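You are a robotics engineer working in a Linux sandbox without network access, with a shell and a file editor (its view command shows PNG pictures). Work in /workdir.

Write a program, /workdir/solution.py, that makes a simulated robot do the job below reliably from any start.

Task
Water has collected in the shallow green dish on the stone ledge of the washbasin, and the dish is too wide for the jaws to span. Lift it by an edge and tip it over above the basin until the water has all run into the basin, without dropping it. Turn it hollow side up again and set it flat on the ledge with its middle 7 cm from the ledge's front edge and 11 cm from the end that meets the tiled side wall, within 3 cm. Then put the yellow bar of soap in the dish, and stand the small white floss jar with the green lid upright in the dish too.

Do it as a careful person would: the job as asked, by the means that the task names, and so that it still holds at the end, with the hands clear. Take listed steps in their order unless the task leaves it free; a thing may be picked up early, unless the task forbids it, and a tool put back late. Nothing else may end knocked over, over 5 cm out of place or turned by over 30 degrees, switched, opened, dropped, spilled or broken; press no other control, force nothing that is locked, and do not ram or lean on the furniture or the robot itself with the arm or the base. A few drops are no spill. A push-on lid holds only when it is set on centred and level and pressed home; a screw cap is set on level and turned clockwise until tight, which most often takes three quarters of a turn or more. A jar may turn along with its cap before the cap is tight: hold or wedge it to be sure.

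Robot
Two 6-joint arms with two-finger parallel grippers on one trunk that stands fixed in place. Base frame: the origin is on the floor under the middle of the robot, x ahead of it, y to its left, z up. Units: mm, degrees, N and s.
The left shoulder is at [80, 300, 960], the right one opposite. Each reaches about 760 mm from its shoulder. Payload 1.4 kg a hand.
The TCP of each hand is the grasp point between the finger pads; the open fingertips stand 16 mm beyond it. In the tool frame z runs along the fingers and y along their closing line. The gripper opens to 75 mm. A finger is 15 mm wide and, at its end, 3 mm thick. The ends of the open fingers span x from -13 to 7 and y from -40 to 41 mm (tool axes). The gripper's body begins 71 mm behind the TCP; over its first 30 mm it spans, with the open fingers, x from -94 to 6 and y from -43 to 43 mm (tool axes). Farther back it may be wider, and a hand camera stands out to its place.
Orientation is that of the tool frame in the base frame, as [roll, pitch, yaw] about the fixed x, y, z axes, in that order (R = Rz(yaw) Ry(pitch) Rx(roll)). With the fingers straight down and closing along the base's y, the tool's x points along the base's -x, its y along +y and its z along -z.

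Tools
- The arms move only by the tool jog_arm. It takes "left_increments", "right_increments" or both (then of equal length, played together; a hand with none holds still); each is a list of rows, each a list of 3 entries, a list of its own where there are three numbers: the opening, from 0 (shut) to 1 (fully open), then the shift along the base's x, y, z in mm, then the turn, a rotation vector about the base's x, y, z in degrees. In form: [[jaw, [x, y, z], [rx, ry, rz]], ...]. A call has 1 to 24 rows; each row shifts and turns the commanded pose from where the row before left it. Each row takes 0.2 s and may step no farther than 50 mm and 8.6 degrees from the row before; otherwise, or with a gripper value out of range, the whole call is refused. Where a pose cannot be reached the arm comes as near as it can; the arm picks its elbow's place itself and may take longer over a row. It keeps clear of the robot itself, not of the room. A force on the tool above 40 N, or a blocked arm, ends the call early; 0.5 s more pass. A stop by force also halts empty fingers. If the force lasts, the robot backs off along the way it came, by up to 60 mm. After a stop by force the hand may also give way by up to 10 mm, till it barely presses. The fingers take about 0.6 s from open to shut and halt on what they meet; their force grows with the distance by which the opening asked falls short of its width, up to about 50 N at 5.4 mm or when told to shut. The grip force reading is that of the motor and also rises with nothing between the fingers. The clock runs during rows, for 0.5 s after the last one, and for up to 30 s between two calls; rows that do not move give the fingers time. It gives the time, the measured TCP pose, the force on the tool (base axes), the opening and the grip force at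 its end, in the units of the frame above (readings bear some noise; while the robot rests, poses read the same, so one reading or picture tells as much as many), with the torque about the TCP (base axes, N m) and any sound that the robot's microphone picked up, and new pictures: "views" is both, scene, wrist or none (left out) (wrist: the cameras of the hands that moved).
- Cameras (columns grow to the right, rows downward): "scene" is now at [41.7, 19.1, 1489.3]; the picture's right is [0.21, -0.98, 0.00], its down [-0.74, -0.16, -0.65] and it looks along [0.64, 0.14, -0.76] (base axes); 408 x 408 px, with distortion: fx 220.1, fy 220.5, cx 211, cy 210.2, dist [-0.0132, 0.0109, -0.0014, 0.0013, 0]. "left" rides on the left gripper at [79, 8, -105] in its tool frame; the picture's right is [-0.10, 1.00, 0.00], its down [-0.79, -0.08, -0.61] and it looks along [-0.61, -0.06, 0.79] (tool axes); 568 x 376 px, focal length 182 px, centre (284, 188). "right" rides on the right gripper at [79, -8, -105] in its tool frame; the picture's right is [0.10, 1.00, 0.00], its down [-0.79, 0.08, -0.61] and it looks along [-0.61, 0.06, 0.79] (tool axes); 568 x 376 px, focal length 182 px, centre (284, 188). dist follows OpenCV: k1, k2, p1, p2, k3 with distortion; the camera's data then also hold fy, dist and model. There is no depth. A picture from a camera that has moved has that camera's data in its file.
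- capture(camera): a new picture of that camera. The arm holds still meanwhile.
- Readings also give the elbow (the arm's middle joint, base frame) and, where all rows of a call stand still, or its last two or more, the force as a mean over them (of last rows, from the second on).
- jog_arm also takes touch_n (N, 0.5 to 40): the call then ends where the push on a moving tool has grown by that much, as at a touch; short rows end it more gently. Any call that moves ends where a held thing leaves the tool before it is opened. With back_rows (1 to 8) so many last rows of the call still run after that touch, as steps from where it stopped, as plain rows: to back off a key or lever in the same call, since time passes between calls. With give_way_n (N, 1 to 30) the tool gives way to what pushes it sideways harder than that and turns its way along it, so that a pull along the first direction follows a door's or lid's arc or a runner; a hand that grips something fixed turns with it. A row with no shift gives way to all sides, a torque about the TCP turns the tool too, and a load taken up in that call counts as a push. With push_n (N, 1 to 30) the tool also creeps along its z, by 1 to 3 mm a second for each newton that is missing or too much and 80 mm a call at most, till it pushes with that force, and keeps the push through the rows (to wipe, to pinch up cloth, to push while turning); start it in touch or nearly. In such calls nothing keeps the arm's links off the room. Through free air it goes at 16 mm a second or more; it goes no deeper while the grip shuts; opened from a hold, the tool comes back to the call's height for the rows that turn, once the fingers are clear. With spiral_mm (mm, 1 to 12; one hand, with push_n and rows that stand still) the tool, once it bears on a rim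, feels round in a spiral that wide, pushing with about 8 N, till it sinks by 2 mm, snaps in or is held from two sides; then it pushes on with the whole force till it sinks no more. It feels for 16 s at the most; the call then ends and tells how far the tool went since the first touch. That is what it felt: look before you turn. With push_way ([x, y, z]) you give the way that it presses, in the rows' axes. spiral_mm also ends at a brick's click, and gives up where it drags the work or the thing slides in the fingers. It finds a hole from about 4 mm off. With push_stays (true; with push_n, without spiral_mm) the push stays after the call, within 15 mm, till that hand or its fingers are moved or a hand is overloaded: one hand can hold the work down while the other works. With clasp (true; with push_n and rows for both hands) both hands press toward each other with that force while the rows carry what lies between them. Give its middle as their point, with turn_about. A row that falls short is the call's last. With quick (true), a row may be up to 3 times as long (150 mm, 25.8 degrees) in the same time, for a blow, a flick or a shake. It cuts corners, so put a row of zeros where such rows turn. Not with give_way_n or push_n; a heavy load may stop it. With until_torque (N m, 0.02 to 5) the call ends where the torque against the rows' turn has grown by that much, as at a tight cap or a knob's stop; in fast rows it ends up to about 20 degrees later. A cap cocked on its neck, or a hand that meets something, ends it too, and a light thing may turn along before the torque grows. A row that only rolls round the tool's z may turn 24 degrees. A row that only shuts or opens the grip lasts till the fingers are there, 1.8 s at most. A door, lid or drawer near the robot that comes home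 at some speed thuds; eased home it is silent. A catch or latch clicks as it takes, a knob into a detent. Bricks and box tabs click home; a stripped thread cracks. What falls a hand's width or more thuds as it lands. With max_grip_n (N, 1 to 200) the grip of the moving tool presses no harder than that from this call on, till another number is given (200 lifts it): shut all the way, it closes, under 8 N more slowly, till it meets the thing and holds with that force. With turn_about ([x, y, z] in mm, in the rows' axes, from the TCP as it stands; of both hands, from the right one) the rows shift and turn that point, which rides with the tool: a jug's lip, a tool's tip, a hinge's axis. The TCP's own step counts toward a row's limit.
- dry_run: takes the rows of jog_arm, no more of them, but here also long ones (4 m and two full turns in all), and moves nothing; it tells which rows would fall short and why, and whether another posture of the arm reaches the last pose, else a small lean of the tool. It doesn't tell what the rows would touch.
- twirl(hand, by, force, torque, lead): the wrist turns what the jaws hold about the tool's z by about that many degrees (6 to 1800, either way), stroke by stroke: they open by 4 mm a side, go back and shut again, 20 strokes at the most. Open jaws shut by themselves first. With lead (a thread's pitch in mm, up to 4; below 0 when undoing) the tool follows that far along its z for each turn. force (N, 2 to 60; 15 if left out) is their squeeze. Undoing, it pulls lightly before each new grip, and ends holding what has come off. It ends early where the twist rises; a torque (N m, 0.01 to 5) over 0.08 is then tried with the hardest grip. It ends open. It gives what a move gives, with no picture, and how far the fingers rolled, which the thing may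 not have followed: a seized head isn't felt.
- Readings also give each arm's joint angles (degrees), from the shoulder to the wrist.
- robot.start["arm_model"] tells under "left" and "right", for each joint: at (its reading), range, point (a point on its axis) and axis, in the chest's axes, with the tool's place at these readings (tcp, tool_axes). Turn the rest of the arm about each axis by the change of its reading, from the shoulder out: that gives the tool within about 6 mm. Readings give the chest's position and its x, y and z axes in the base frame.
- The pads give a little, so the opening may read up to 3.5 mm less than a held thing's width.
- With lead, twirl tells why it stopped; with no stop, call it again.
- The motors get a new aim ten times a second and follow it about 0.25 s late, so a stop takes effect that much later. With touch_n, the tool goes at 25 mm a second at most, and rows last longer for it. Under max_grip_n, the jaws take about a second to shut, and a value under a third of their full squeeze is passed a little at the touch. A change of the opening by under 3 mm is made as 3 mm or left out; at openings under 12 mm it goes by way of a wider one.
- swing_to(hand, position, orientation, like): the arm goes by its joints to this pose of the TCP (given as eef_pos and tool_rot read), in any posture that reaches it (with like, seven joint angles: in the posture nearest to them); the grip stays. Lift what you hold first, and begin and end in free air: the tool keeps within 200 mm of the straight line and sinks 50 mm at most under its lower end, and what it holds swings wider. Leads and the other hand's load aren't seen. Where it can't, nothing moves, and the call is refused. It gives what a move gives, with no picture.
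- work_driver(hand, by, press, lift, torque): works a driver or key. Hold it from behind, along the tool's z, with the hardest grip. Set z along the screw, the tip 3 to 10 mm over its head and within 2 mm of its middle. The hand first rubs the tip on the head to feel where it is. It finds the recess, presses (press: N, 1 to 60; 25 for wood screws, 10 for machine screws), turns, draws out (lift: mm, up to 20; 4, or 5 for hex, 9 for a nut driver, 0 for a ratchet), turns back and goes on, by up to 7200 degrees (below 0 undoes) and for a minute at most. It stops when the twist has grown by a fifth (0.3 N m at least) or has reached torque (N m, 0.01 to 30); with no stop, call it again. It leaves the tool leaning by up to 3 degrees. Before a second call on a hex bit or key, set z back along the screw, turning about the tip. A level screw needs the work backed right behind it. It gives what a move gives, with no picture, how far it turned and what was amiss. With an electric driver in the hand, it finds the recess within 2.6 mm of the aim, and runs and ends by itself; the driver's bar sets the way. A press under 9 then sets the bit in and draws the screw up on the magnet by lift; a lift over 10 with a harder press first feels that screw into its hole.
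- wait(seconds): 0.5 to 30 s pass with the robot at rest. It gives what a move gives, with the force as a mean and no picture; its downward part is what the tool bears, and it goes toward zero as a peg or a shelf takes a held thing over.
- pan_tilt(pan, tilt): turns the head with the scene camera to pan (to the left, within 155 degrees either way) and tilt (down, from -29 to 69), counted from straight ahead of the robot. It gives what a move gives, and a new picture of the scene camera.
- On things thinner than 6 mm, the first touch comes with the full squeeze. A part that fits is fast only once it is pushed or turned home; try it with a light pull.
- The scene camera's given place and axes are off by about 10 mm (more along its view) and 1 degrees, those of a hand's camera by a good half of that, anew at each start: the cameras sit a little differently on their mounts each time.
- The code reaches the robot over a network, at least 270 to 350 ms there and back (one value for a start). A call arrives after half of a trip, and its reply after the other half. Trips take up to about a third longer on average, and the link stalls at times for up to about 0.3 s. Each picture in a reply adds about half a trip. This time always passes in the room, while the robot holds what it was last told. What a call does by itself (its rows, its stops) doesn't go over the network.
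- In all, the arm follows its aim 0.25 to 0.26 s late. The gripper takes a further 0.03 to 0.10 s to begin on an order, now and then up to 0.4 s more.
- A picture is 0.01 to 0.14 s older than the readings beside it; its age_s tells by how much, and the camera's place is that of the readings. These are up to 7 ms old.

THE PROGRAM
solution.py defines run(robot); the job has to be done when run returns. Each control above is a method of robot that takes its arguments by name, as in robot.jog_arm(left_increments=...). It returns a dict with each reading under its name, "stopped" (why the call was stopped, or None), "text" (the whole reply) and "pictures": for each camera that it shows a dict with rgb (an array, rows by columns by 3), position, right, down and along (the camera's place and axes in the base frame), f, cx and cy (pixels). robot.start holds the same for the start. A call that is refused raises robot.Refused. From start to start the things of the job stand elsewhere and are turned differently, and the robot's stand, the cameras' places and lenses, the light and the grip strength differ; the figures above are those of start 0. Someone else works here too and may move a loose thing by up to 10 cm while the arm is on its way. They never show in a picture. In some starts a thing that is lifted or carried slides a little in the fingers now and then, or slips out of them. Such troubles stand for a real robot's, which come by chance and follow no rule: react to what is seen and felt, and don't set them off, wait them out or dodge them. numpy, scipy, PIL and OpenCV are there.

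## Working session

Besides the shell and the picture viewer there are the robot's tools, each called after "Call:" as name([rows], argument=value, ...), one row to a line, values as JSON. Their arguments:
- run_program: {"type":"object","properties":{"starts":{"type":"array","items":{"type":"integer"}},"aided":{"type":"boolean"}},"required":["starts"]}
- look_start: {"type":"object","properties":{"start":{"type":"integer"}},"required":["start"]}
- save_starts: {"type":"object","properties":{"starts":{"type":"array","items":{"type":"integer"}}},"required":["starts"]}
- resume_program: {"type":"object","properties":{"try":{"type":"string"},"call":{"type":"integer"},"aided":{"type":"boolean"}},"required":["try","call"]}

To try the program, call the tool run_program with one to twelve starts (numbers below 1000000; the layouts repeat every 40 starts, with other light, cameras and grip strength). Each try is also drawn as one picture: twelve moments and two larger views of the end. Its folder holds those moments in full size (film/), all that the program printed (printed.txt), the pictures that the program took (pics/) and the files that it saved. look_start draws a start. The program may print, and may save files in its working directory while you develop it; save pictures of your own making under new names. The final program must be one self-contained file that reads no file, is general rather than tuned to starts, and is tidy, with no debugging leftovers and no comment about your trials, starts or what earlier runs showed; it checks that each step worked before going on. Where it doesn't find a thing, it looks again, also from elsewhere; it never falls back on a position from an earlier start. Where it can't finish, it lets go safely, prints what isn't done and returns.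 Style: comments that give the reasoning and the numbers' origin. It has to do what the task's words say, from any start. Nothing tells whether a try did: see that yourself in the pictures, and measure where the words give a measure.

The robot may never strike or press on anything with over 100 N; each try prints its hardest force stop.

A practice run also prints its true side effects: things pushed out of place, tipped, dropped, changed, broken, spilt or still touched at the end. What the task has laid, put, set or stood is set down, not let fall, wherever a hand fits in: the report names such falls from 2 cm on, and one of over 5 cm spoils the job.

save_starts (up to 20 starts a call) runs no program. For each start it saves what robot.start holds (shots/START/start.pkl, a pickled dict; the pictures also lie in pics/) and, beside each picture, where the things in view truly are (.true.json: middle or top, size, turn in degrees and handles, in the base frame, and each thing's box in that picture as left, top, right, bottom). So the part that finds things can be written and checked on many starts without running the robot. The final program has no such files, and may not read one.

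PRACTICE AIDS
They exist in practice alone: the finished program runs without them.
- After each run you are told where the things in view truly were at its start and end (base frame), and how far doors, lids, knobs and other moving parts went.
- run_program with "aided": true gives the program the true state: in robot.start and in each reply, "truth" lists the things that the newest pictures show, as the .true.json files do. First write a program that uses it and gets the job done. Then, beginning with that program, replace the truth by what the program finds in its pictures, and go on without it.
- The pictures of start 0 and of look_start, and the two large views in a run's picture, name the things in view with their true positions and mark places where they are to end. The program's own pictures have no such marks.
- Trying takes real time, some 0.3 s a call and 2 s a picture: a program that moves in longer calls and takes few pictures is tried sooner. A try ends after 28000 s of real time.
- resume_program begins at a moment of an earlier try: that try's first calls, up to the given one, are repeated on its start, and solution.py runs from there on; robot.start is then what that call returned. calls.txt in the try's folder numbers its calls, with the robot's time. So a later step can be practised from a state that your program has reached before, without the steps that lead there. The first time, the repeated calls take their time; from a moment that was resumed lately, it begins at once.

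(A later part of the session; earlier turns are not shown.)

```bash
cd /workdir; cat dev/p2b_find.py
```

```text
# ======== Finding the room and the things

# The room's frame has its origin on the floor under the corner where the ledge's front
# edge meets the side wall, and the base's axes. The fittings were measured in pictures.
LEDGE, RIM, BOWL_FLOOR = 748.0, 800.0, 695.0    # heights
BASIN_SIDE, BASIN_FRONT = 282.0, -101.0         # y of its right side, x of its front
BOWL = np.array([[-64.0, 325.0], [232.0, 720.0]])   # near right and far left corner of its hollow
ROOM_EDGES = np.array([
    [[0, 10, LEDGE], [0, 270, LEDGE]], [[0, 10, 631], [0, 270, 631]],               # ledge's front
    [[0, 0, 640], [0, 0, 740]], [[0, BASIN_SIDE, 665], [0, BASIN_SIDE, 740]],       # its two ends
    [[5, 0, LEDGE], [270, 0, LEDGE]], [[5, BASIN_SIDE, LEDGE], [270, BASIN_SIDE, LEDGE]],
    [[BASIN_FRONT, 295, 659], [BASIN_FRONT, 560, 659]],                             # basin's underside
    [[-95, BASIN_SIDE, 659], [-5, BASIN_SIDE, 659]],
    [[-43, 0, 520], [-43, 0, 860]]], float)                                         # corner of the side wall
ROOM_EDGES[..., 0] += 3   # the edges are rounded, so they show a little behind the faces


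def find_room(view, reach):
    """By how much the room lies off its assumed place, and how sharply its edges show there (0 to 1)."""
    points = ROOM_EDGES[:, :1] + np.diff(ROOM_EDGES, axis=1) * np.linspace(0, 1, 24)[:, None]
    along = np.broadcast_to(unit(np.diff(ROOM_EDGES, axis=1)), points.shape).reshape(-1, 3)
    points = points.reshape(-1, 3)
    shade = np.log(cv2.GaussianBlur(view.rgb, (0, 0), 0.8) + 30)
    # Brightness shows the outer edges, yellowness those between the stone and its neighbours.
    layers = (shade.mean(2), 2 * (shade[..., 0] - shade[..., 2]))
    slopes = [np.gradient(layer)[::-1] for layer in layers]
    best = np.zeros(3)
    for span, step in ((reach, 4), (4, 1)):
        grid = np.arange(-span, span + 0.1, step)
        shifts = best + np.array(list(itertools.product(grid, grid, [0])))
        pixels = view.project(points + shifts[:, None])
        tangent = unit(view.project(points + along + shifts[:, None]) - pixels)
        across = lengthwise = 0
        for slope in slopes:
            gx, gy = (sample(g, pixels) for g in slope)
            across = np.hypot(across, gx * tangent[..., 1] - gy * tangent[..., 0])
            lengthwise = np.hypot(lengthwise, gx * tangent[..., 0] + gy * tangent[..., 1])
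        # An edge changes across and not along, unlike the stone's speckle; tanh keeps one strong edge from ruling.
        score = (view.clear_at(pixels) * np.tanh((across - lengthwise) / 0.06)).mean(1)
        best = shifts[score.argmax()]
    return best, float(score.max())


@dataclasses.dataclass
class Sighting:
    pose: Pose
    doubt: np.ndarray   # standard deviations along and about the thing's own axes
    support: float      # share of the expected outline that showed, less that of its colour found outside it


def silhouette(view, points, grow=0):
    """Mask of the convex hull of some points, grown by that many pixels."""
    image = np.zeros(view.grey.shape, np.uint8)
    cv2.fillConvexPoly(image, cv2.convexHull(np.round(view.project(points)).clip(-9999, 9999).astype(np.int32)), 1)
    return cv2.dilate(image, np.ones((2 * grow + 1,) * 2, np.uint8))


def patches(view, name):
    """Label image of the patches in a thing's colour, with each label's area and middle."""
    mask = cv2.morphologyEx(view.mask(name) & (1 - view.hidden), cv2.MORPH_CLOSE, np.ones((3, 3), np.uint8))
    _, labels, stats, middles = cv2.connectedComponentsWithStats(mask)
    return labels, np.r_[0, stats[1:, cv2.CC_STAT_AREA]], middles


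def softened(errors, width):
    """Errors whose squares grow only slowly beyond `width`, so that outliers don't rule a fit."""
    return np.sign(errors) * width * np.sqrt(np.log1p((errors / width) ** 2))


def sight(view, name, guess, doubt, blob=None):
    """Fits a thing's outline, starting from a guess that is good to `doubt` along and about its own axes.

    Without a blob, the outline is sought where the guess puts it, and else round the colour found there.
    """
    doubt = np.array(doubt, float)
    free = doubt > 0

    def placed(x):
        step = np.zeros(6)
        step[free] = x * doubt[free]
        return guess @ Pose(step[:3], turn(step[3:]))

    def beyond(x, points):
        return beyond_hull(points, view.project(placed(x)(SHAPE[name])))

    def misfit(x, points, width):
        # Outline points are good to 0.25 px, but neighbours err together, so all of them count as eight.
        return np.r_[softened(beyond(x, points), width) * np.sqrt(8 / len(points)) / 0.25, softened(x, 2.5)]

    def fitted(points):
        x = np.zeros(free.sum())
        # Two passes on the given points, then two on points traced along the fit, each stricter than the last.
        for stage, width in enumerate((6, 1.5, 0.8, 0.5)):
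            if stage > 1:
                points, share = trace(view, name, placed(x))
            if len(points) < 8:
                return None
            result = least_squares(misfit, x, args=(points, width), max_nfev=15, xtol=1e-3, ftol=1e-3)
            x = result.x
        spread = np.zeros(6)
        spread[free] = doubt[free] * np.sqrt(np.diag(np.linalg.inv(result.jac.T @ result.jac + 0.1 * np.eye(len(x)))))
        return Sighting(placed(x), spread, share * np.mean(np.abs(beyond(x, points)) < 0.8))

    if view.pose.inverse()(guess.p)[2] < 20:  # beside or behind the camera
        return None
    near = None
    if blob is None:
        near = fitted(trace(view, name, guess, 4)[0])
        if near and near.support > 0.8:
            return near
        labels, areas, _ = patches(view, name)
        shared = np.bincount(labels[silhouette(view, guess(SHAPE[name]), 6) > 0], minlength=len(areas))
        blob = (shared > 0.4 * areas) & (areas >= max(8, 0.03 * shared[1:].max(initial=0)))
        blob = blob[labels].astype(np.uint8)
    far = fitted(outline(view, name, blob)) if blob.sum() >= 12 else None
    if far:
        far.support -= 1 - silhouette(view, far.pose(SHAPE[name]), 2)[blob > 0].mean()
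    return far if far and (not near or far.support > near.support + 0.05) else near


def levels_at(x, y):
    """Heights on which a thing can rest at this place. Mirror images and the toiletries fall outside all of them."""
    in_bowl = np.all((BOWL[0] + 5 < [x, y]) & ([x, y] < BOWL[1] - 5))
    return ([LEDGE] * bool(-15 < x < 240 and 0 < y < BASIN_SIDE + 5)
            + [RIM] * bool(BASIN_FRONT - 15 < x < 330 and BASIN_SIDE - 15 < y < 780 and not in_bowl)
            + [BOWL_FLOOR] * bool(in_bowl))


def search(view, name, height_doubt):
    """Looks for a resting thing anywhere on the ledge or the basin; the best sighting, or None."""
    labels, areas, middles = patches(view, name)
    middle = SHAPE[name].mean(0)
    found = []
    for label, level in itertools.product(np.argsort(-areas)[:5], (LEDGE, RIM, BOWL_FLOOR)):
        if areas[label] < 12:
            continue
        # A finger or the water may cut a thing's patch in pieces: those nearby belong to it.
        places = view.on_level(middles, level + middle[2])
        size = np.linalg.norm(SHAPE[name][:, :2], axis=1).max()
        own = (np.linalg.norm(places - places[label], axis=1) < 1.3 * size) & (areas > 0.04 * areas[label])
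        own &= np.array([level in levels_at(*place[:2]) for place in np.nan_to_num(places)])
        # At a grazing angle, things at the back can pass for small ones nearby.
        if not own[label] or areas[own].max() > areas[label] or view.rays(middles[label])[0, 2] > -0.2:
            continue
        blob = own[labels].astype(np.uint8)
        place = np.average(places[own], axis=0, weights=areas[own]) - middle
        # The patch has to be of about the right size, though much of the thing may be hidden.
        if not 0.12 < blob.sum() / max(1, silhouette(view, SHAPE[name] + place).sum()) < 2:
            continue
        for yaw in (0,) if name == "jar" else (0, 60, -60):
            doubt = [50, 50, height_doubt + 12 * (level == BOWL_FLOOR), 0, 0, 0 if name == "jar" else 60]
            seen = sight(view, name, Pose(place, turn(Z * yaw)), doubt, blob)
            if (seen and seen.support > 0.5 and level in levels_at(*seen.pose.p[:2])
                    and abs(seen.pose.p[2] - level) < 3 * doubt[2] + 3):
                found.append((seen.support - 0.02 * ((seen.pose.p[2] - level) / doubt[2]) ** 2, level, seen))
                if seen.support > 0.8:
                    break
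    return max(found, key=lambda f: f[0])[1:] if found else None
```

```bash
cd /workdir; cat dev/p6_job.py
```

```text
# ======== The job

DISH_GOAL = Pose([70, 110, LEDGE])   # from the task: 7 cm from the front edge, 11 cm from the wall
DISH_FLOOR = 3.0    # its thickness
LEFT_WALL = 78.5    # from the dish's middle to that of the wall by which it is held
CARRY = RIM + 66    # 30 mm higher than the jar, the tallest thing on the rim
WIDTH = {"dish": 3, "soap": 52, "jar": 33}                      # mm between the pads
WEIGHT = {"dish": 0.5, "water": 0.5, "soap": 0.77, "jar": 0.2}  # in full dishes, from how far each pulls the arm down
# Hand poses from which the ledge, the basin's rim and its bowl are seen past the fingers.
LOOKOUTS = [pointing([-30, 150, 905], 28, 3), pointing([-30, 270, 925], 35, 28),
            pointing([-110, 250, 935], 18, 40), pointing([-130, 300, 945], 36, 55)]
# The room that the soap or the jar may take up on the rim, wherever someone has put them meanwhile.
ON_THE_RIM = [Solid([BASIN_FRONT, 278, RIM], [230, 340, RIM + 36]),
              Solid([BASIN_FRONT - 3, 278, RIM], [-55, 470, RIM + 36])]


def squared(pose):
    """The same upright box, named so that its yaw lies within 90 degrees of zero."""
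    return Pose(pose.p, turn(Z * ((pose.yaw + 90) % 180 - 90)))


def behind_walls(view, dish):
    """A copy of a picture in which the dish's walls that face the camera count as hiding what is in it."""
    view = copy.copy(view)
    corners = np.array([[-55, -80], [55, -80], [55, 80], [-55, 80]])
    eye = dish.inverse()(view.pose.p)[:2]
    for a, b in zip(corners, np.roll(corners, -1, axis=0)):
        if (eye - (a + b) / 2) @ (a + b) > 0:
            wall = np.array([[*(end * inset), z] for end in (a, b) for z in (0, 25) for inset in (1, 0.94)])
            view.hidden = view.hidden | silhouette(view, dish(wall))
    return view


def looks_wet(view, dish):
    """Water greys the dish's floor: it shows at most 0.75 of the front wall's saturation when wet, over 1 when dry."""
    saturations = []
    for xs, zs in ((np.linspace(-15, 40, 12), [6]), ([-55], np.linspace(8, 20, 4))):
        pixels = view.project(dish(list(itertools.product(xs, np.linspace(-55, 55, 20), zs))))
        pixels = pixels[view.clear_at(pixels)]
        saturations.append(np.median(sample(view.hsv[..., 1], pixels)) if len(pixels) > 20 else np.nan)
    note("wet", saturations)
    return bool(saturations[0] < 0.88 * saturations[1])


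def slide_of_jar(view, jar):
    """By how many mm a held jar hangs lower than thought. Its lid's outline is lost in the hand's
    shade, but the line where the green ends and the white begins stays crisp."""
    near, heights = unit(jar.inverse()(view.pose.p) * [1, 1, 0]), np.arange(-8.0, 40)
    side = 16 * near + np.cross(Z, near) * np.linspace(-4, 4, 5)[:, None, None] + Z * heights[:, None]
    green = sample(view.mask("jar").astype(np.float32), view.project(jar(side))).mean(0)
    # 9 mm of green over 6 mm of white; the label's stripe is too thin to pass for that.
    match = np.correlate(green, np.r_[np.full(6, -1 / 6), np.full(9, 1 / 9)])
    return LID_EDGE - heights[match.argmax() + 5] if match.max() > 0.6 else 0


class Job:
    """What is known of the things, and the steps of the task. All poses are in the room's frame."""

    def __init__(self, robot):
        self.robot, self.arm = robot, Arm(robot)
        self.things = {}            # where each thing was last seen
        self.view = None            # the latest picture
        self.white = None           # how white looks to the hand camera
        self.held = None            # the name of what the fingers hold
        self.in_hand = self.as_taken = None     # its pose in the tool frame: now, and as it was gripped
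        self.taken_from = None      # where it lay before
        self.riders = {}            # what lies in the dish while it is carried, in the dish's frame
        self.left_hand = robot.start["left_eef_pos"]
        self.oriented, self.emptied, self.pours = False, False, 0

    # ---- seeing

    def picture(self):
        return View(self.robot.capture(camera="right")["pictures"]["right"], self.white)

    def look(self, seek=(), room=False, shot=None):
        """Takes a hand picture and returns the names of the things that show in it.

        They are looked for where they were, and those in `seek` everywhere else too. With `room`
        the room's own place is refined. `shot` is a picture already taken, with the arm's angles then.
        """
        arm = self.arm
        view, angles = shot or (self.picture(), arm.angles)
        bare = copy.copy(view)
        view.pose = arm.mount
        hide_hand(view, arm.mount, arm.width)
        if self.held:
            view.hidden = view.hidden | silhouette(view, self.in_hand(SHAPE[self.held]), 3)
        arm.place(view, angles)
        camera = bare.pose = view.pose
        slope = arm.slope(angles, camera.p)[2]
        height_doubt = np.sqrt(slope @ arm.doubt @ slope + 2 ** 2)
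        found = {}
        for name in (name for name in SHAPE if name != self.held):
            # The camera looks out from between the fingers, so they can't hide what they straddle.
            astride = name in self.things and arm.pose_at(angles).inverse()(self.things[name].p)[2] < 45
            part = bare if astride and name != "dish" and not self.held else view
            if name != "dish" and "dish" in self.things:
                part = behind_walls(part, found["dish"][1].pose if "dish" in found else self.things["dish"])
            result = self.track(part, name, height_doubt)
            if name in seek and not (result and result[1].support > 0.8):
                other = search(part, name, height_doubt)
                if other and (not result or other[1].support > result[1].support + 0.15):
                    result = other
            note(name, result and (result[0], result[1].pose.p, result[1].pose.yaw, result[1].support, result[1].doubt))
            if result:
                found[name] = result

        def corrected(pose):
            """A pose found from this picture, after what the filter has learnt since."""
            return arm.pose_at(angles) @ arm.mount @ camera.inverse() @ pose

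        # The things rest on known heights, which tells the camera's own.
        for name, (level, seen) in found.items():
            point = corrected(seen.pose).p
            if level != BOWL_FLOOR and seen.support > 0.65 and not self.over_dish(name, point):
                arm.learn(arm.slope(angles, point)[2:3], np.array([level - point[2]]), 4 * seen.doubt[2] ** 2 + 1)
        if room:
            view.pose = corrected(camera)
            shift, sharpness = find_room(view, 16)
            note("room", shift, sharpness)
            if sharpness > 0.4:  # in plain view its edges score 0.45 to 0.8
                arm.learn(arm.slope(angles, np.array([0, 150, LEDGE]))[:2], -shift[:2], 3 ** 2 * np.eye(2))
        for name, (_, seen) in found.items():
            self.things[name] = squared(corrected(seen.pose))
        self.view, view.pose = view, corrected(camera)
        note("look", arm.pose.p, "bend", arm.state, {n: (self.things[n].p, self.things[n].yaw, found[n][1].support) for n in found})
        return set(found)

    def track(self, view, name, height_doubt):
        """Refits a thing near where it was; its level and sighting, or None."""
        if name not in self.things:
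            return None
        before = self.things[name]
        level = min(levels_at(*before.p[:2]) or [LEDGE], key=lambda z: abs(z - before.p[2]))
        level += DISH_FLOOR * self.over_dish(name, before.p)
        guess = Pose([*before.p[:2], level], before.R)
        seen = sight(view, name, guess, [10, 10, height_doubt, 0, 0, 0 if name == "jar" else 8])
        if seen and seen.support > 0.5 and abs(seen.pose.p[2] - level) < 3 * height_doubt + 3:
            return level, seen
        return None

    def over_dish(self, name, point):
        """Whether a thing whose foot is at this point is within the dish."""
        if name == "dish" or "dish" not in self.things:
            return False
        return bool(np.all(np.abs(self.things["dish"].inverse()(point)) < [55, 80, 25]))

    def dish_contents(self):
        return [name for name, pose in self.things.items() if self.over_dish(name, pose.p)]

    def rests_in_dish(self, name):
        """Whether a thing was seen lying flat or standing upright inside the walls (52 and 77 mm out, 4 for error)."""
        if name not in self.dish_contents():
            return False
        local = self.things["dish"].inverse() @ self.things[name]
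        return bool(np.all(np.abs(local(SHAPE[name])[:, :2]) < [56, 81]) and local.p[2] < DISH_FLOOR + 8)

    def find(self, *names):
        """Looks from one lookout after another, the likeliest first, until all these things have shown."""
        missing = set(names)
        place = self.things.get(names[0], DISH_GOAL).p
        for pose in sorted(LOOKOUTS, key=lambda pose: np.linalg.norm(pose([0, 0, 160]) - place)):
            self.travel(self.arm.drawn_in(pose), None if self.held else JAW_SPAN)
            missing -= self.look(seek=SHAPE, room=True)
            if not missing:
                return
        for name in missing:
            self.things.pop(name, None)
        raise Setback("can't see the " + " or the ".join(sorted(missing)))

    def fingers_hold(self, name):
        """The pads give by up to 3.5 mm, and empty fingers shut to under 1 mm."""
        return max(1, WIDTH[name] - 5) < self.arm.width < WIDTH[name] + 4

    def check_hold(self):
        """Makes sure that the thing is still held, and measures how it now sits in the fingers."""
        name = self.held
        if not self.fingers_hold(name):
            raise Setback(f"the {name} has slipped out")
        view = self.picture()
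        view.pose = self.arm.mount
        if name == "jar":
            self.in_hand = self.as_taken @ Pose(-Z * slide_of_jar(view, self.as_taken))
            note("hold", name, (self.as_taken.inverse() @ self.in_hand).p, np.zeros(3), 1, self.arm.width)
            return
        # The pads fix its side-to-side place; it can slide and swivel between them.
        # The soap shows end-on, which hides its pitch.
        doubt = {"dish": [2, 1, 1.5, 1, 0.8, 0.5], "soap": [3, 1, 1.5, 1, 0, 0]}
        seen = sight(view, name, self.as_taken, doubt[name])
        note("hold", name, *(((self.as_taken.inverse() @ seen.pose).p, turn_vector(self.as_taken.R.T @ seen.pose.R), seen.support) if seen else ()), self.arm.width)
        if seen and seen.support > (0.5 if name == "dish" else 0.3):
            self.in_hand = seen.pose
            # Small differences are the fit's own noise, and mustn't add up from look to look.
            if np.linalg.norm(seen.pose.p - self.as_taken.p) > 5 or seen.pose.angle_to(self.as_taken) > 4:
                self.as_taken = seen.pose

    def get_bearings(self):
        """Measures the camera's mount and finds the room, from poses well above the basin and short of the wall."""
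        arm = self.arm
        shots = [(View(self.robot.start["pictures"]["right"]), None)]
        # Base frame, as the room isn't known yet. Three poses do as a rule; the others are second looks.
        for point, tilt, heading in (([370, -160, 930], 10, 10), ([430, -70, 930], 12, 20), ([490, -120, 920], 22, 3),
                                     ([450, -170, 940], 18, 8), ([400, -100, 950], 20, 15)):
            arm.go(pointing(point - arm.corner, tilt, heading), speed=220)
            shots.append((self.picture(), arm.angles))
            if len(shots) < 4:
                continue
            arm.mount, misfit = find_mount([view for view, _ in shots])
            # The search spans 120 mm each way round a stand at arm's length from the ledge.
            arm.state[6:], arm.doubt[6:, 6:] = [570, -280], 50 ** 2 * np.eye(2)
            finds = []
            for view, angles in shots[-3:]:
                hide_hand(view, arm.mount, JAW_SPAN)
                arm.place(view, angles)
                finds.append(find_room(view, 120))
            middle = np.median([shift for shift, _ in finds], axis=0)
            agreeing = sum(sharpness > 0.3 and np.linalg.norm(shift - middle) < 20 for shift, sharpness in finds)
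            note("mount", arm.mount.p - MOUNT.p, misfit, finds)
            # The fingers' outline has to fit, and two pictures have to agree on the room.
            if misfit < 0.6 and agreeing >= 2:
                arm.state[6:] += middle[:2]
                # Stone and tiles are beige, so the least yellow of the whites is the basin's.
                self.white = min((view.white for view, _ in shots), key=lambda white: white[0] / white[2])
                for shot in shots[-2:]:
                    self.look(seek=SHAPE, room=True, shot=shot)
                self.oriented = True
                return
        raise Setback("can't make out the ledge")

    # ---- moving

    def obstacles(self, *but):
        """The fittings and the loose things. The carried dish hides the rim, so all of the rim is shunned then."""
        things = [solid for name, pose in self.things.items() if name not in but for solid in solids_of(name, pose)]
        return FITTINGS + things + ON_THE_RIM * (self.held == "dish")

    def balls(self, opening):
        """The hand with what it holds."""
        balls = hand_balls(opening, self.arm.mount)
        if self.held:
            x, y, top = SHAPE[self.held].max(0)
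            grid = np.array(list(itertools.product(np.linspace(-x, x, 9), np.linspace(-y, y, 11), (0, top))))
            balls = np.vstack([balls, np.c_[self.in_hand(grid), np.zeros(len(grid))]])
        return balls

    def travel(self, goal, opening=None, speed=190):
        """Goes to a pose, straight if that is clear and else up and over."""
        arm, here = self.arm, self.arm.pose
        balls, solids = self.balls(max(arm.width, opening or 0)), self.obstacles()
        # A held thing is placed less surely than the hand. No way can be freer than its own two ends.
        wanted = min(25 if self.held else 15, *(clearance(balls, pose, solids) - 1 for pose in (here, goal)))
        reach = min(18, arm.spare(here), arm.spare(goal)) - 4
        ways = []
        for rise in (None, 0, 20, 45, 80):
            via = [] if rise is None else [arm.drawn_in(Pose([*pose.p[:2], max(here.p[2], goal.p[2]) + rise], pose.R))
                                           for pose in (here, goal)]
            steps = evenly([here, *via, goal], 41)[1:]
            if min(map(arm.spare, steps)) > reach:
                ways.append((min(clearance(balls, pose, solids) for pose in steps), via))
                if ways[-1][0] >= wanted:
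                    break
        free, via = max(ways, key=lambda way: way[0], default=(-np.inf, None))
        note("travel", rise, wanted, free)
        if free < min(wanted, 3):
            raise Setback("there is no clear way for the hand")
        if opening is not None:
            arm.jaw = opening / JAW_SPAN
< truncated lines 269-375 >
...tilt, z) for tilt in range(36, 68, 4) for z in (11, 14)]
        # The hand's body keeps the dish from going nearer the side wall, and the ledge's edge from coming nearer.
        aside, forward = Pose([dish.p[0], 132, LEDGE]), Pose([62, np.clip(dish.p[1], 95, 190), LEDGE])
        # A drag may fall 10 to 25 mm short. It goes sideways if that is enough, or if little is to be won forward.
        short = aside.moved(Y * 10)
        if (abs(dish.yaw) < 15 and dish.p[1] > short.p[1]
                and (dish.p[0] < forward.p[0] + 25 or self.choose("dish", short, self.dish_grips(), 27, 22))):
            # The back of one finger pulls the right wall.
            way, opening, goal = -Y, 0, aside
            grips = [(cost, tip_at([0, -62, z], tilt, 0)) for cost, tilt, z in depths]
        else:
            # Two fingers, well apart, pull the front wall and keep it square.
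            way, opening, goal = -X, JAW_SPAN, forward
            grips = [(cost + abs(y) / 10, tip_at([x + (25 - z) * np.tan(np.radians(tilt)), y, z], tilt, 0))
                     for cost, tilt, z in depths for x in (-50, -55) for y in (-20, -10, 0, 10)]
        if not self.reach_for("dish", grips, opening):
            raise Setback("the dish is out of reach")
        if np.linalg.norm(self.things["dish"].p - dish.p) < 15:  # else it was moved, and may need no dragging now
            hook = self.things["dish"].inverse() @ arm.pose
            # The fingers first cross the gap to the wall that they pull.
            balls, walls = self.balls(opening), solids_of("dish", Pose())[1:]
            gap = next((d for d in range(40) if clearance(balls, hook.moved(way * d), walls) < 0.8), 0)
            end = goal @ hook.moved(way * gap)
            arm.go(end, speed=60, free=False)
            # The dish's friction holds the soft arm back.
            arm.nudge(way * np.clip((end.p - arm.pose.p) @ way, 0, 12))
            note("drag", gap, goal.p, arm.pose.p - end.p)
            self.things["dish"] = goal
        arm.rise(45, -6 * way)

    def lift_dish(self):
        """Pinches the dish's left wall and lifts it a little."""
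        # Some reach in hand keeps the water calm; where dragging doesn't win it, less has to do.
        for reach in (18, 18, 18, 14, 8):
            if self.reach_for("dish", self.dish_grips(), 27, reach):
                self.take("dish")
                # It comes away from the side wall as it rises.
                self.arm.rise(18, Y * np.clip(100 - self.taken_from.p[1], 0, 12), speed=40)
                return
            self.drag_dish()
            self.find("dish")
        raise Setback("the dish's edge can't be reached")

    def pouring_poses(self):
        """Tool poses that tip the dish from level to past upright, about its near right corner.

        The dish reaches out from the hand, so it starts headed far left to get that corner
        over the bowl, and swings back as it tips to spare the wrist. The corner goes as deep
        into the bowl as the arm reaches, and as low as clears the rim and what stands on it.
        """
        lip, tips = np.array([-45, -76, 25]), [0, 15, 30, 60, 90, 115]
        headings, slants = [85, 78, 66, 38, 8, -15], [35, 35, 35, 32, 18, 0]
        balls, solids = self.balls(3), self.obstacles()
        for depth in range(85, 35, -5):  # of the corner, inside the bowl's near and right edges
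            poses = []
            for tip in range(0, 116, 5):
                R = turn(Z * np.interp(tip, tips, headings)) @ turn(tip * turn(-Z * np.interp(tip, tips, slants)) @ X)
                inward = [np.interp(tip, [40, 110], ends) for ends in ([depth, depth + 20], [depth + 10, 120])]
                height = max(RIM + 5, CARRY + 2 - 2 * tip)
                pose = self.tool_for(Pose(np.r_[BOWL[0] + inward, height] - R @ lip, R))
                for _ in range(8):
                    pose = pose.moved(Z * max(0, max(18, 28 - tip) - clearance(balls, pose, solids)))
                # Reach in hand keeps the arm steady; it is given up only when the corner can't come any nearer.
                if self.arm.spare(pose) < min(28 if tip < 60 else 15, depth - 30):
                    break
                poses.append(pose)
            if len(poses) > 100 / 5:  # past 100 degrees even the walls drain
                note("pour", depth, len(poses), min(map(self.arm.spare, poses)), np.array([(p @ self.in_hand)(lip)[2] for p in poses[::3]]))
                return poses
        raise Setback("the dish can't be tipped over the bowl")

    def empty_dish(self):
        """Carries the dish over the bowl, tips it past upright, lets it drain, and brings it back level."""
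        arm = self.arm
        if not self.held:
            self.lift_dish()
        self.check_hold()
        dish = squared(arm.pose @ self.in_hand)
        if dish.p[1] < BASIN_SIDE:
            # Straight up and level, before it crosses the rim.
            self.travel(arm.drawn_in(self.tool_for(Pose([*dish.p[:2], CARRY], dish.R)), 40), speed=90)
            self.check_hold()
        self.travel(self.pouring_poses()[0], speed=120)
        self.check_hold()
        poses = self.pouring_poses()
        # Nearly all the water leaves within the first 30 degrees, so those go slowly.
        arm.go(*poses[:7], speed=55)
        arm.load = WEIGHT["dish"]
        arm.go(*poses[7:13], speed=90)
        arm.go(*poses[13:], speed=120)
        arm.read(self.robot.wait(seconds=3))
        self.check_hold()
        note("tipped", (arm.pose @ self.in_hand).lean)
        self.emptied = (arm.pose @ self.in_hand).lean > 90
        self.pours += self.emptied
        arm.go(*self.pouring_poses()[::-1], speed=190)
        self.place_dish()

    def place_dish(self):
        """Sets the dish flat at the place that the task gives."""
        if not self.held:
            self.lift_dish()
        self.check_hold()
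        if (self.arm.pose @ self.in_hand).p[2] > RIM:
            self.travel(self.arm.drawn_in(self.tool_for(Pose([*DISH_GOAL.p[:2], CARRY])), 30))
        self.travel(self.tool_for(DISH_GOAL.moved(Z * 35)), speed=110)
        self.check_hold()
        self.set_down(DISH_GOAL)

    # ---- the soap and the jar

    def soap_grips(self):
        """Grips across the soap's width. A skewed one keeps the camera off the rim and the jar."""
        balls, soap = self.balls(JAW_SPAN), solids_of("soap", Pose())
        left, right = (balls[(balls[:, 2] > -60) & (side * balls[:, 1] > 0)] for side in (1, -1))
        grips = []
        # 33 degrees is the most at which the open fingers still pass the bar.
        for tilt, skew, x in itertools.product(range(30, 76, 4), (-33, *range(-30, 31, 5), 33), (0, -8, -16, -23)):
            grip = tip_at([x, 0, 5], tilt, skew)
            # Centred, so that both fingers pass the soap by the same margin.
            grip = grip @ Pose(Y * (clearance(right, grip, soap) - clearance(left, grip, soap)) / 2)
            # Flatter than 66 degrees, the fingers barely clear the dish's front wall; that is for a far bar only.
            grips.append((tilt / 12 + max(0, tilt - 66) / 2 + abs(skew) / 6 + 3 * (abs(skew) > 15) + abs(x) / 8, grip))
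        return grips

    def reach_for_soap(self):
        """Squeezed at a skew of over 15 degrees, the slippery bar shoots forward. So one open finger
        first swings its near end round; a mm of push turns it by 1.5 degrees and shifts it by half a mm."""
        arm, grips = self.arm, self.soap_grips()
        for turns_left in (3, 2, 1, 0):
            grip = self.reach_for("soap", grips, JAW_SPAN)
            if not grip or abs(grip.yaw) < 17 or not turns_left:
                return grip
            soap, side = self.things["soap"], np.sign(grip.yaw)
            # Its middle has to stay 12 mm inside the rim's edges.
            room = soap.p[1] - BASIN_SIDE - 12 if side > 0 else BOWL[0, 1] - 12 - soap.p[1]
            push = min((abs(grip.yaw) - 5) / 1.5, 2 * room if soap.p[2] > RIM - 20 else np.inf)
            if push < 5:
                return grip
            way = -side * arm.pose.R[:, 1]
            gap = clearance(self.balls(JAW_SPAN), grip, solids_of("soap", Pose()))
            note("swing", gap, push)
            arm.go(arm.pose.moved(way * (gap + push)), speed=25, free=False)
            self.things["soap"] = soap.moved(way * push / 2, Z * side * push * 1.5)
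            arm.go(arm.pose.moved(-8 * way), speed=40, free=False)
            arm.rise(42)
            if "soap" not in self.look(seek=["soap"]):
                raise Setback("the soap is no longer where it was")

    def reach_for_jar(self):
        """The jar is round, so any heading does. Tilted by 38 degrees, the hand has reach and sees the lid's top."""
        grips = [(abs(tilt - 38) / 5 + abs(heading - 15) / 20, tip_at([0, 0, 7], tilt, heading))
                 for tilt in range(26, 72, 4) for heading in range(-25, 90, 10)]
        return self.reach_for("jar", grips, 62)

    def spot_in_dish(self):
        """The soap goes across the dish's left half and the jar into the right one, unless the other is in the way."""
        name, dish = self.held, self.things["dish"]
        balls = self.balls(WIDTH[name] + 13)
        solids = FITTINGS[1:] + solids_of("dish", dish)[1:] + self.obstacles("dish")[len(FITTINGS):]
        usual, xs, yaws = (31, [0, 5], [0]) if name == "soap" else (-36, [0, -20, 20], [0, -8, 8])

        def merit(spot):
            tool = self.tool_for(dish @ spot)
            return (min(12, clearance(balls, tool, solids), self.arm.spare(tool) - 3)
                    - abs(spot.p[1] - usual) / 20 - abs(spot.p[0]) / 20 - abs(spot.yaw) / 16)
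        best = max((Pose([x, y, DISH_FLOOR], turn(Z * yaw)) for x in xs for y in range(-44, 45, 4) for yaw in yaws),
                   key=merit)
        note("spot", best.p, best.yaw, merit(best))
        # A finger that meets the dish's wall up to 5 mm early merely ends the way down there.
        if merit(best) < -5:
            raise Setback(f"the {name} can't be brought into the dish")
        return dish @ best

    def put_in(self, name):
        """Fetches the soap or the jar, makes sure of the dish from just above it, and sets the thing down inside."""
        arm = self.arm
        if not self.held:
            self.find(name)
            if self.rests_in_dish(name):
                return
            if not (self.reach_for_soap() if name == "soap" else self.reach_for_jar()):
                raise Setback(f"the {name} can't be reached")
            self.take(name)
            arm.rise(20, speed=50)
        self.check_hold()
        for _ in range(4):
            # High enough for the camera to look into the dish from 45 mm over its rim.
            dish, tool = self.things["dish"], self.tool_for(self.spot_in_dish())
            self.travel(arm.drawn_in(tool.moved(Z * max(40, LEDGE + 70 - tool(arm.mount.p)[2])), 15), speed=150)
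            if "dish" not in self.look(seek=["dish"]):
                break
            if np.linalg.norm(self.things["dish"].p - dish.p) < 15:
                self.check_hold()
                self.set_down(self.spot_in_dish())
                return
        raise Setback("the dish is no longer where it was")

    # ---- the whole job

    def park_left_hand(self):
        """It isn't needed, and starts where the right hand swings the dish."""
        parked = np.array([270, 450, 950])
        row = [1.0, ((parked - self.left_hand) / 10).tolist(), [0, 0, 0]]
        self.left_hand = self.robot.jog_arm(left_increments=[row] * 10, views="none")["left_eef_pos"]
        if np.linalg.norm(parked - self.left_hand) > 60:
            raise Setback("the left hand didn't get out of the way")

    def survey(self):
        """Looks at all that should be done by now."""
        if not self.oriented:
            self.park_left_hand()
            self.get_bearings()
        if self.held != "dish":
            inside = self.dish_contents()
            self.find("dish", *inside)
            # A dish that has twice hung past upright is empty, whatever a sheen on its floor suggests.
            if self.pours == 1 and not inside and not self.held and looks_wet(self.view, self.things["dish"]):
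                self.emptied = False

    def open_steps(self):
        """What isn't done, in the task's order. The dish may be 3 cm off; 18 mm leaves room for error."""
        placed = "dish" in self.things and np.linalg.norm((self.things["dish"].p - DISH_GOAL.p)[:2]) < 18
        steps = [(self.emptied, "pouring the water out", self.empty_dish),
                 (placed, "setting the dish in its place", self.place_dish),
                 (self.rests_in_dish("soap"), "putting the soap in the dish", lambda: self.put_in("soap")),
                 (self.rests_in_dish("jar"), "standing the jar in the dish", lambda: self.put_in("jar"))]
        steps = [(title, action) for done, title, action in steps if not done]
        # What is in the hand is put down first.
        return sorted(steps, key=lambda step: self.held in ("soap", "jar") and self.held not in step[0])

    def back_off(self):
        """After a setback: frees the hand if it holds nothing, and lifts it clear."""
        arm = self.arm
        arm.read(self.robot.wait(seconds=1))
        if self.held and self.fingers_hold(self.held):
            arm.rise(25, speed=50)
        else:
            self.let_go(min(JAW_SPAN, WIDTH.get(self.held, arm.width) + 20))

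    def withdraw(self):
        """Puts back whatever is still held, and takes the hand away from the ledge."""
        if self.held:
            self.travel(self.arm.drawn_in(self.tool_for(self.taken_from.moved(Z * 45)), 8), speed=100)
            self.set_down(self.taken_from, anyhow=True)
        if self.oriented:
            self.travel(LOOKOUTS[0].moved([-130, 0, 20]))


def run(robot):
    job = Job(robot)
    # Each round looks, then does the first step that is still open; four rounds do the job and a fifth confirms it.
    finished, tries = False, collections.Counter()
    while not finished and max(tries.values(), default=0) < 6:
        title = "looking round"
        try:
            job.survey()
            steps = job.open_steps()
            finished = not steps
            if steps:
                title, action = steps[0]
                note("STEP", title)
                action()
        except Setback as setback:
            print(f"{title}: {setback}")
            note("SETBACK", title, str(setback))
            with contextlib.suppress(Setback):
                job.back_off()
        tries[title] += 1
    for _ in range(3):
        try:
            job.withdraw()
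            break
        except Setback as setback:
            print(f"withdrawing: {setback}")
            with contextlib.suppress(Setback):
                job.back_off()
    undone = [title for title, _ in job.open_steps()] or ["checking the result"]
    print("Done." if finished else "Not done: " + "; ".join(undone) + ".")
```

```bash
cd /workdir; sed -n 265,378p dev/p6_job.py
```

```text
        if free < min(wanted, 3):
            raise Setback("there is no clear way for the hand")
        if opening is not None:
            arm.jaw = opening / JAW_SPAN
        arm.go(*via, goal, speed=speed)

    def tool_for(self, thing):
        """The tool pose that puts the held thing at a pose."""
        return thing @ self.in_hand.inverse()

    def choose(self, name, place, grips, opening, reach):
        """For a thing at a place, the best of some (penalty, tool pose in the thing's frame)
        that is `reach` mm within reach and clear of all around; None if there is none."""
        balls, others = self.balls(opening), self.obstacles(name)
        own, tips = solids_of(name, Pose()), balls[:, 2] > -8
        best_score, best = -np.inf, None
        for penalty, grip in sorted(grips, key=lambda g: g[0]):
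            pose = place @ grip
            spare = self.arm.spare(pose)
            # Reach, room round the hand and room round the thing earn 7, 6 and 8 points at the most.
            # The last 10 mm of reach cost dearly, since the hand can hardly be corrected there.
            score = np.interp(spare, [4, 10, 28], [-4, 2.5, 7]) - penalty
            if spare > reach and score + 14 > best_score:
                around, astride = clearance(balls[~tips], pose, others), clearance(balls, grip, own)
                score += min(around, 15) * 0.4 + min(astride, 8)
                if min(around - 2, astride, clearance(balls[tips], pose, others)) > 2 and score > best_score:
                    best_score, best = score, grip
        note("choose", name, best and (best_score, best.p, 180 - best.lean, best.yaw, self.arm.spare(place @ best)))
        return best

    def reach_for(self, name, grips, opening, reach=4):
        """Brings the open fingers onto a thing, looking again on the way. Returns the grip, or None if none suits."""
        arm = self.arm
        for _ in range(5):
            before = self.things[name]
            grip = self.choose(name, before, grips, opening, reach)
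            if grip is None:
                return None
            # 42 mm up, the fingertips clear even the jar, and the camera is close enough to see to a mm or two.
            self.travel(arm.drawn_in((before @ grip).moved(Z * 42), min(25, arm.spare(before @ grip))), opening)
            if name not in self.look(seek=[name]):
                raise Setback(f"the {name} is no longer where it was")
            now = self.things[name]
            # The open fingers leave about 10 mm to each side; a larger change calls for a new choice.
            if np.linalg.norm(now.p - before.p) > 9 or now.angle_to(before) > 5 or arm.spare(now @ grip) < 0.8 * reach:
                continue
            arm.lower_to(now @ grip)
            if arm.pose.p[2] > (now @ grip).p[2] + 7:
                raise Setback(f"the hand met something on its way down to the {name}")
            # From this low the rim can hide the soap; then the fingers' width has to tell.
            if name not in self.look() and name == "dish":
                raise Setback("the dish is no longer where it was")
            if np.linalg.norm(self.things[name].p - now.p) < 10:
                return grip
            arm.rise(42)
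        raise Setback(f"the {name} doesn't stay put")

    def take(self, name):
        """Shuts the fingers on a thing; they pull it square and to their middle."""
        arm = self.arm
        # Nearly the full squeeze, but under a limit the fingers close slowly and don't jerk the thing.
        arm.grip(0, max_grip_n=45)
        note("grip", arm.width)
        if not self.fingers_hold(name):
            raise Setback(f"the fingers closed to {arm.width:.0f} mm on the {name}")
        tool, thing = arm.pose, self.things[name]
        inside = self.dish_contents() if name == "dish" else []
        self.riders = {other: thing.inverse() @ self.things.pop(other) for other in inside}
        square = squared(tool).R
        offset = square.T @ (tool.p - thing.p) if name == "jar" else thing.inverse()(tool.p)
        offset[1] = LEFT_WALL if name == "dish" else 0
        self.held, self.taken_from = name, self.things.pop(name)
        self.in_hand = self.as_taken = tool.inverse() @ Pose(tool.p - square @ offset, square)
        arm.load = sum(WEIGHT[part] for part in [name, *inside] + ["water"] * (not self.emptied))
        arm.load_at = self.in_hand.p

    def let_go(self, opening):
        """Opens the fingers and lifts the hand off. A held thing is expected where it is now."""
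        arm = self.arm
        if self.held:
            place = squared(arm.pose @ self.in_hand)
            self.things.update({self.held: place}, **{name: place @ local for name, local in self.riders.items()})
        self.held, arm.load = None, 0
        arm.grip(opening)
        arm.rise(45)

    def set_down(self, goal, anyhow=False):
        """Lowers the held thing until it stands on its place, or with `anyhow` on whatever is there, and lets go."""
        arm, name = self.arm, self.held
        arm.lower_to(self.tool_for(goal.moved(Z * 3)))
        arm.touch_down(self.tool_for(goal).p[2])
        note("down", (arm.pose @ self.in_hand).p - goal.p)
        if (arm.pose @ self.in_hand).p[2] > goal.p[2] + 12 and not anyhow:
            raise Setback(f"the {name} came down on something")
        self.let_go(25 if name == "dish" else WIDTH[name] + 13)

    # ---- the dish

    def dish_grips(self):
        """Pinches of the left wall near its middle, where the dish balances."""
        grips = []
        for tilt, x in itertools.product(range(43, 56, 3), (-4, -10, -16)):
            grip = tip_at([x, LEFT_WALL, 6.5], tilt, 0)
            # A flat hand reaches farther into the bowl, but the camera has to stay level with the dish to see it.
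            grips.append((abs(tilt - 52) / 3 + abs(x + 4) / 5 + max(0, 20 - grip(self.arm.mount.p)[2]) / 2, grip))
        return grips

    def drag_dish(self):
        """Slides the dish, by fingers hooked inside it, toward where its left wall can be pinched."""
        arm, dish = self.arm, self.things["dish"]
        depths = [(tilt / 10 + z, tilt, z) for tilt in range(36, 68, 4) for z in (11, 14)]
        # The hand's body keeps the dish from going nearer the side wall, and the ledge's edge from coming nearer.
        aside, forward = Pose([dish.p[0], 132, LEDGE]), Pose([62, np.clip(dish.p[1], 95, 190), LEDGE])
        # A drag may fall 10 to 25 mm short. It goes sideways if that is enough, or if little is to be won forward.
```

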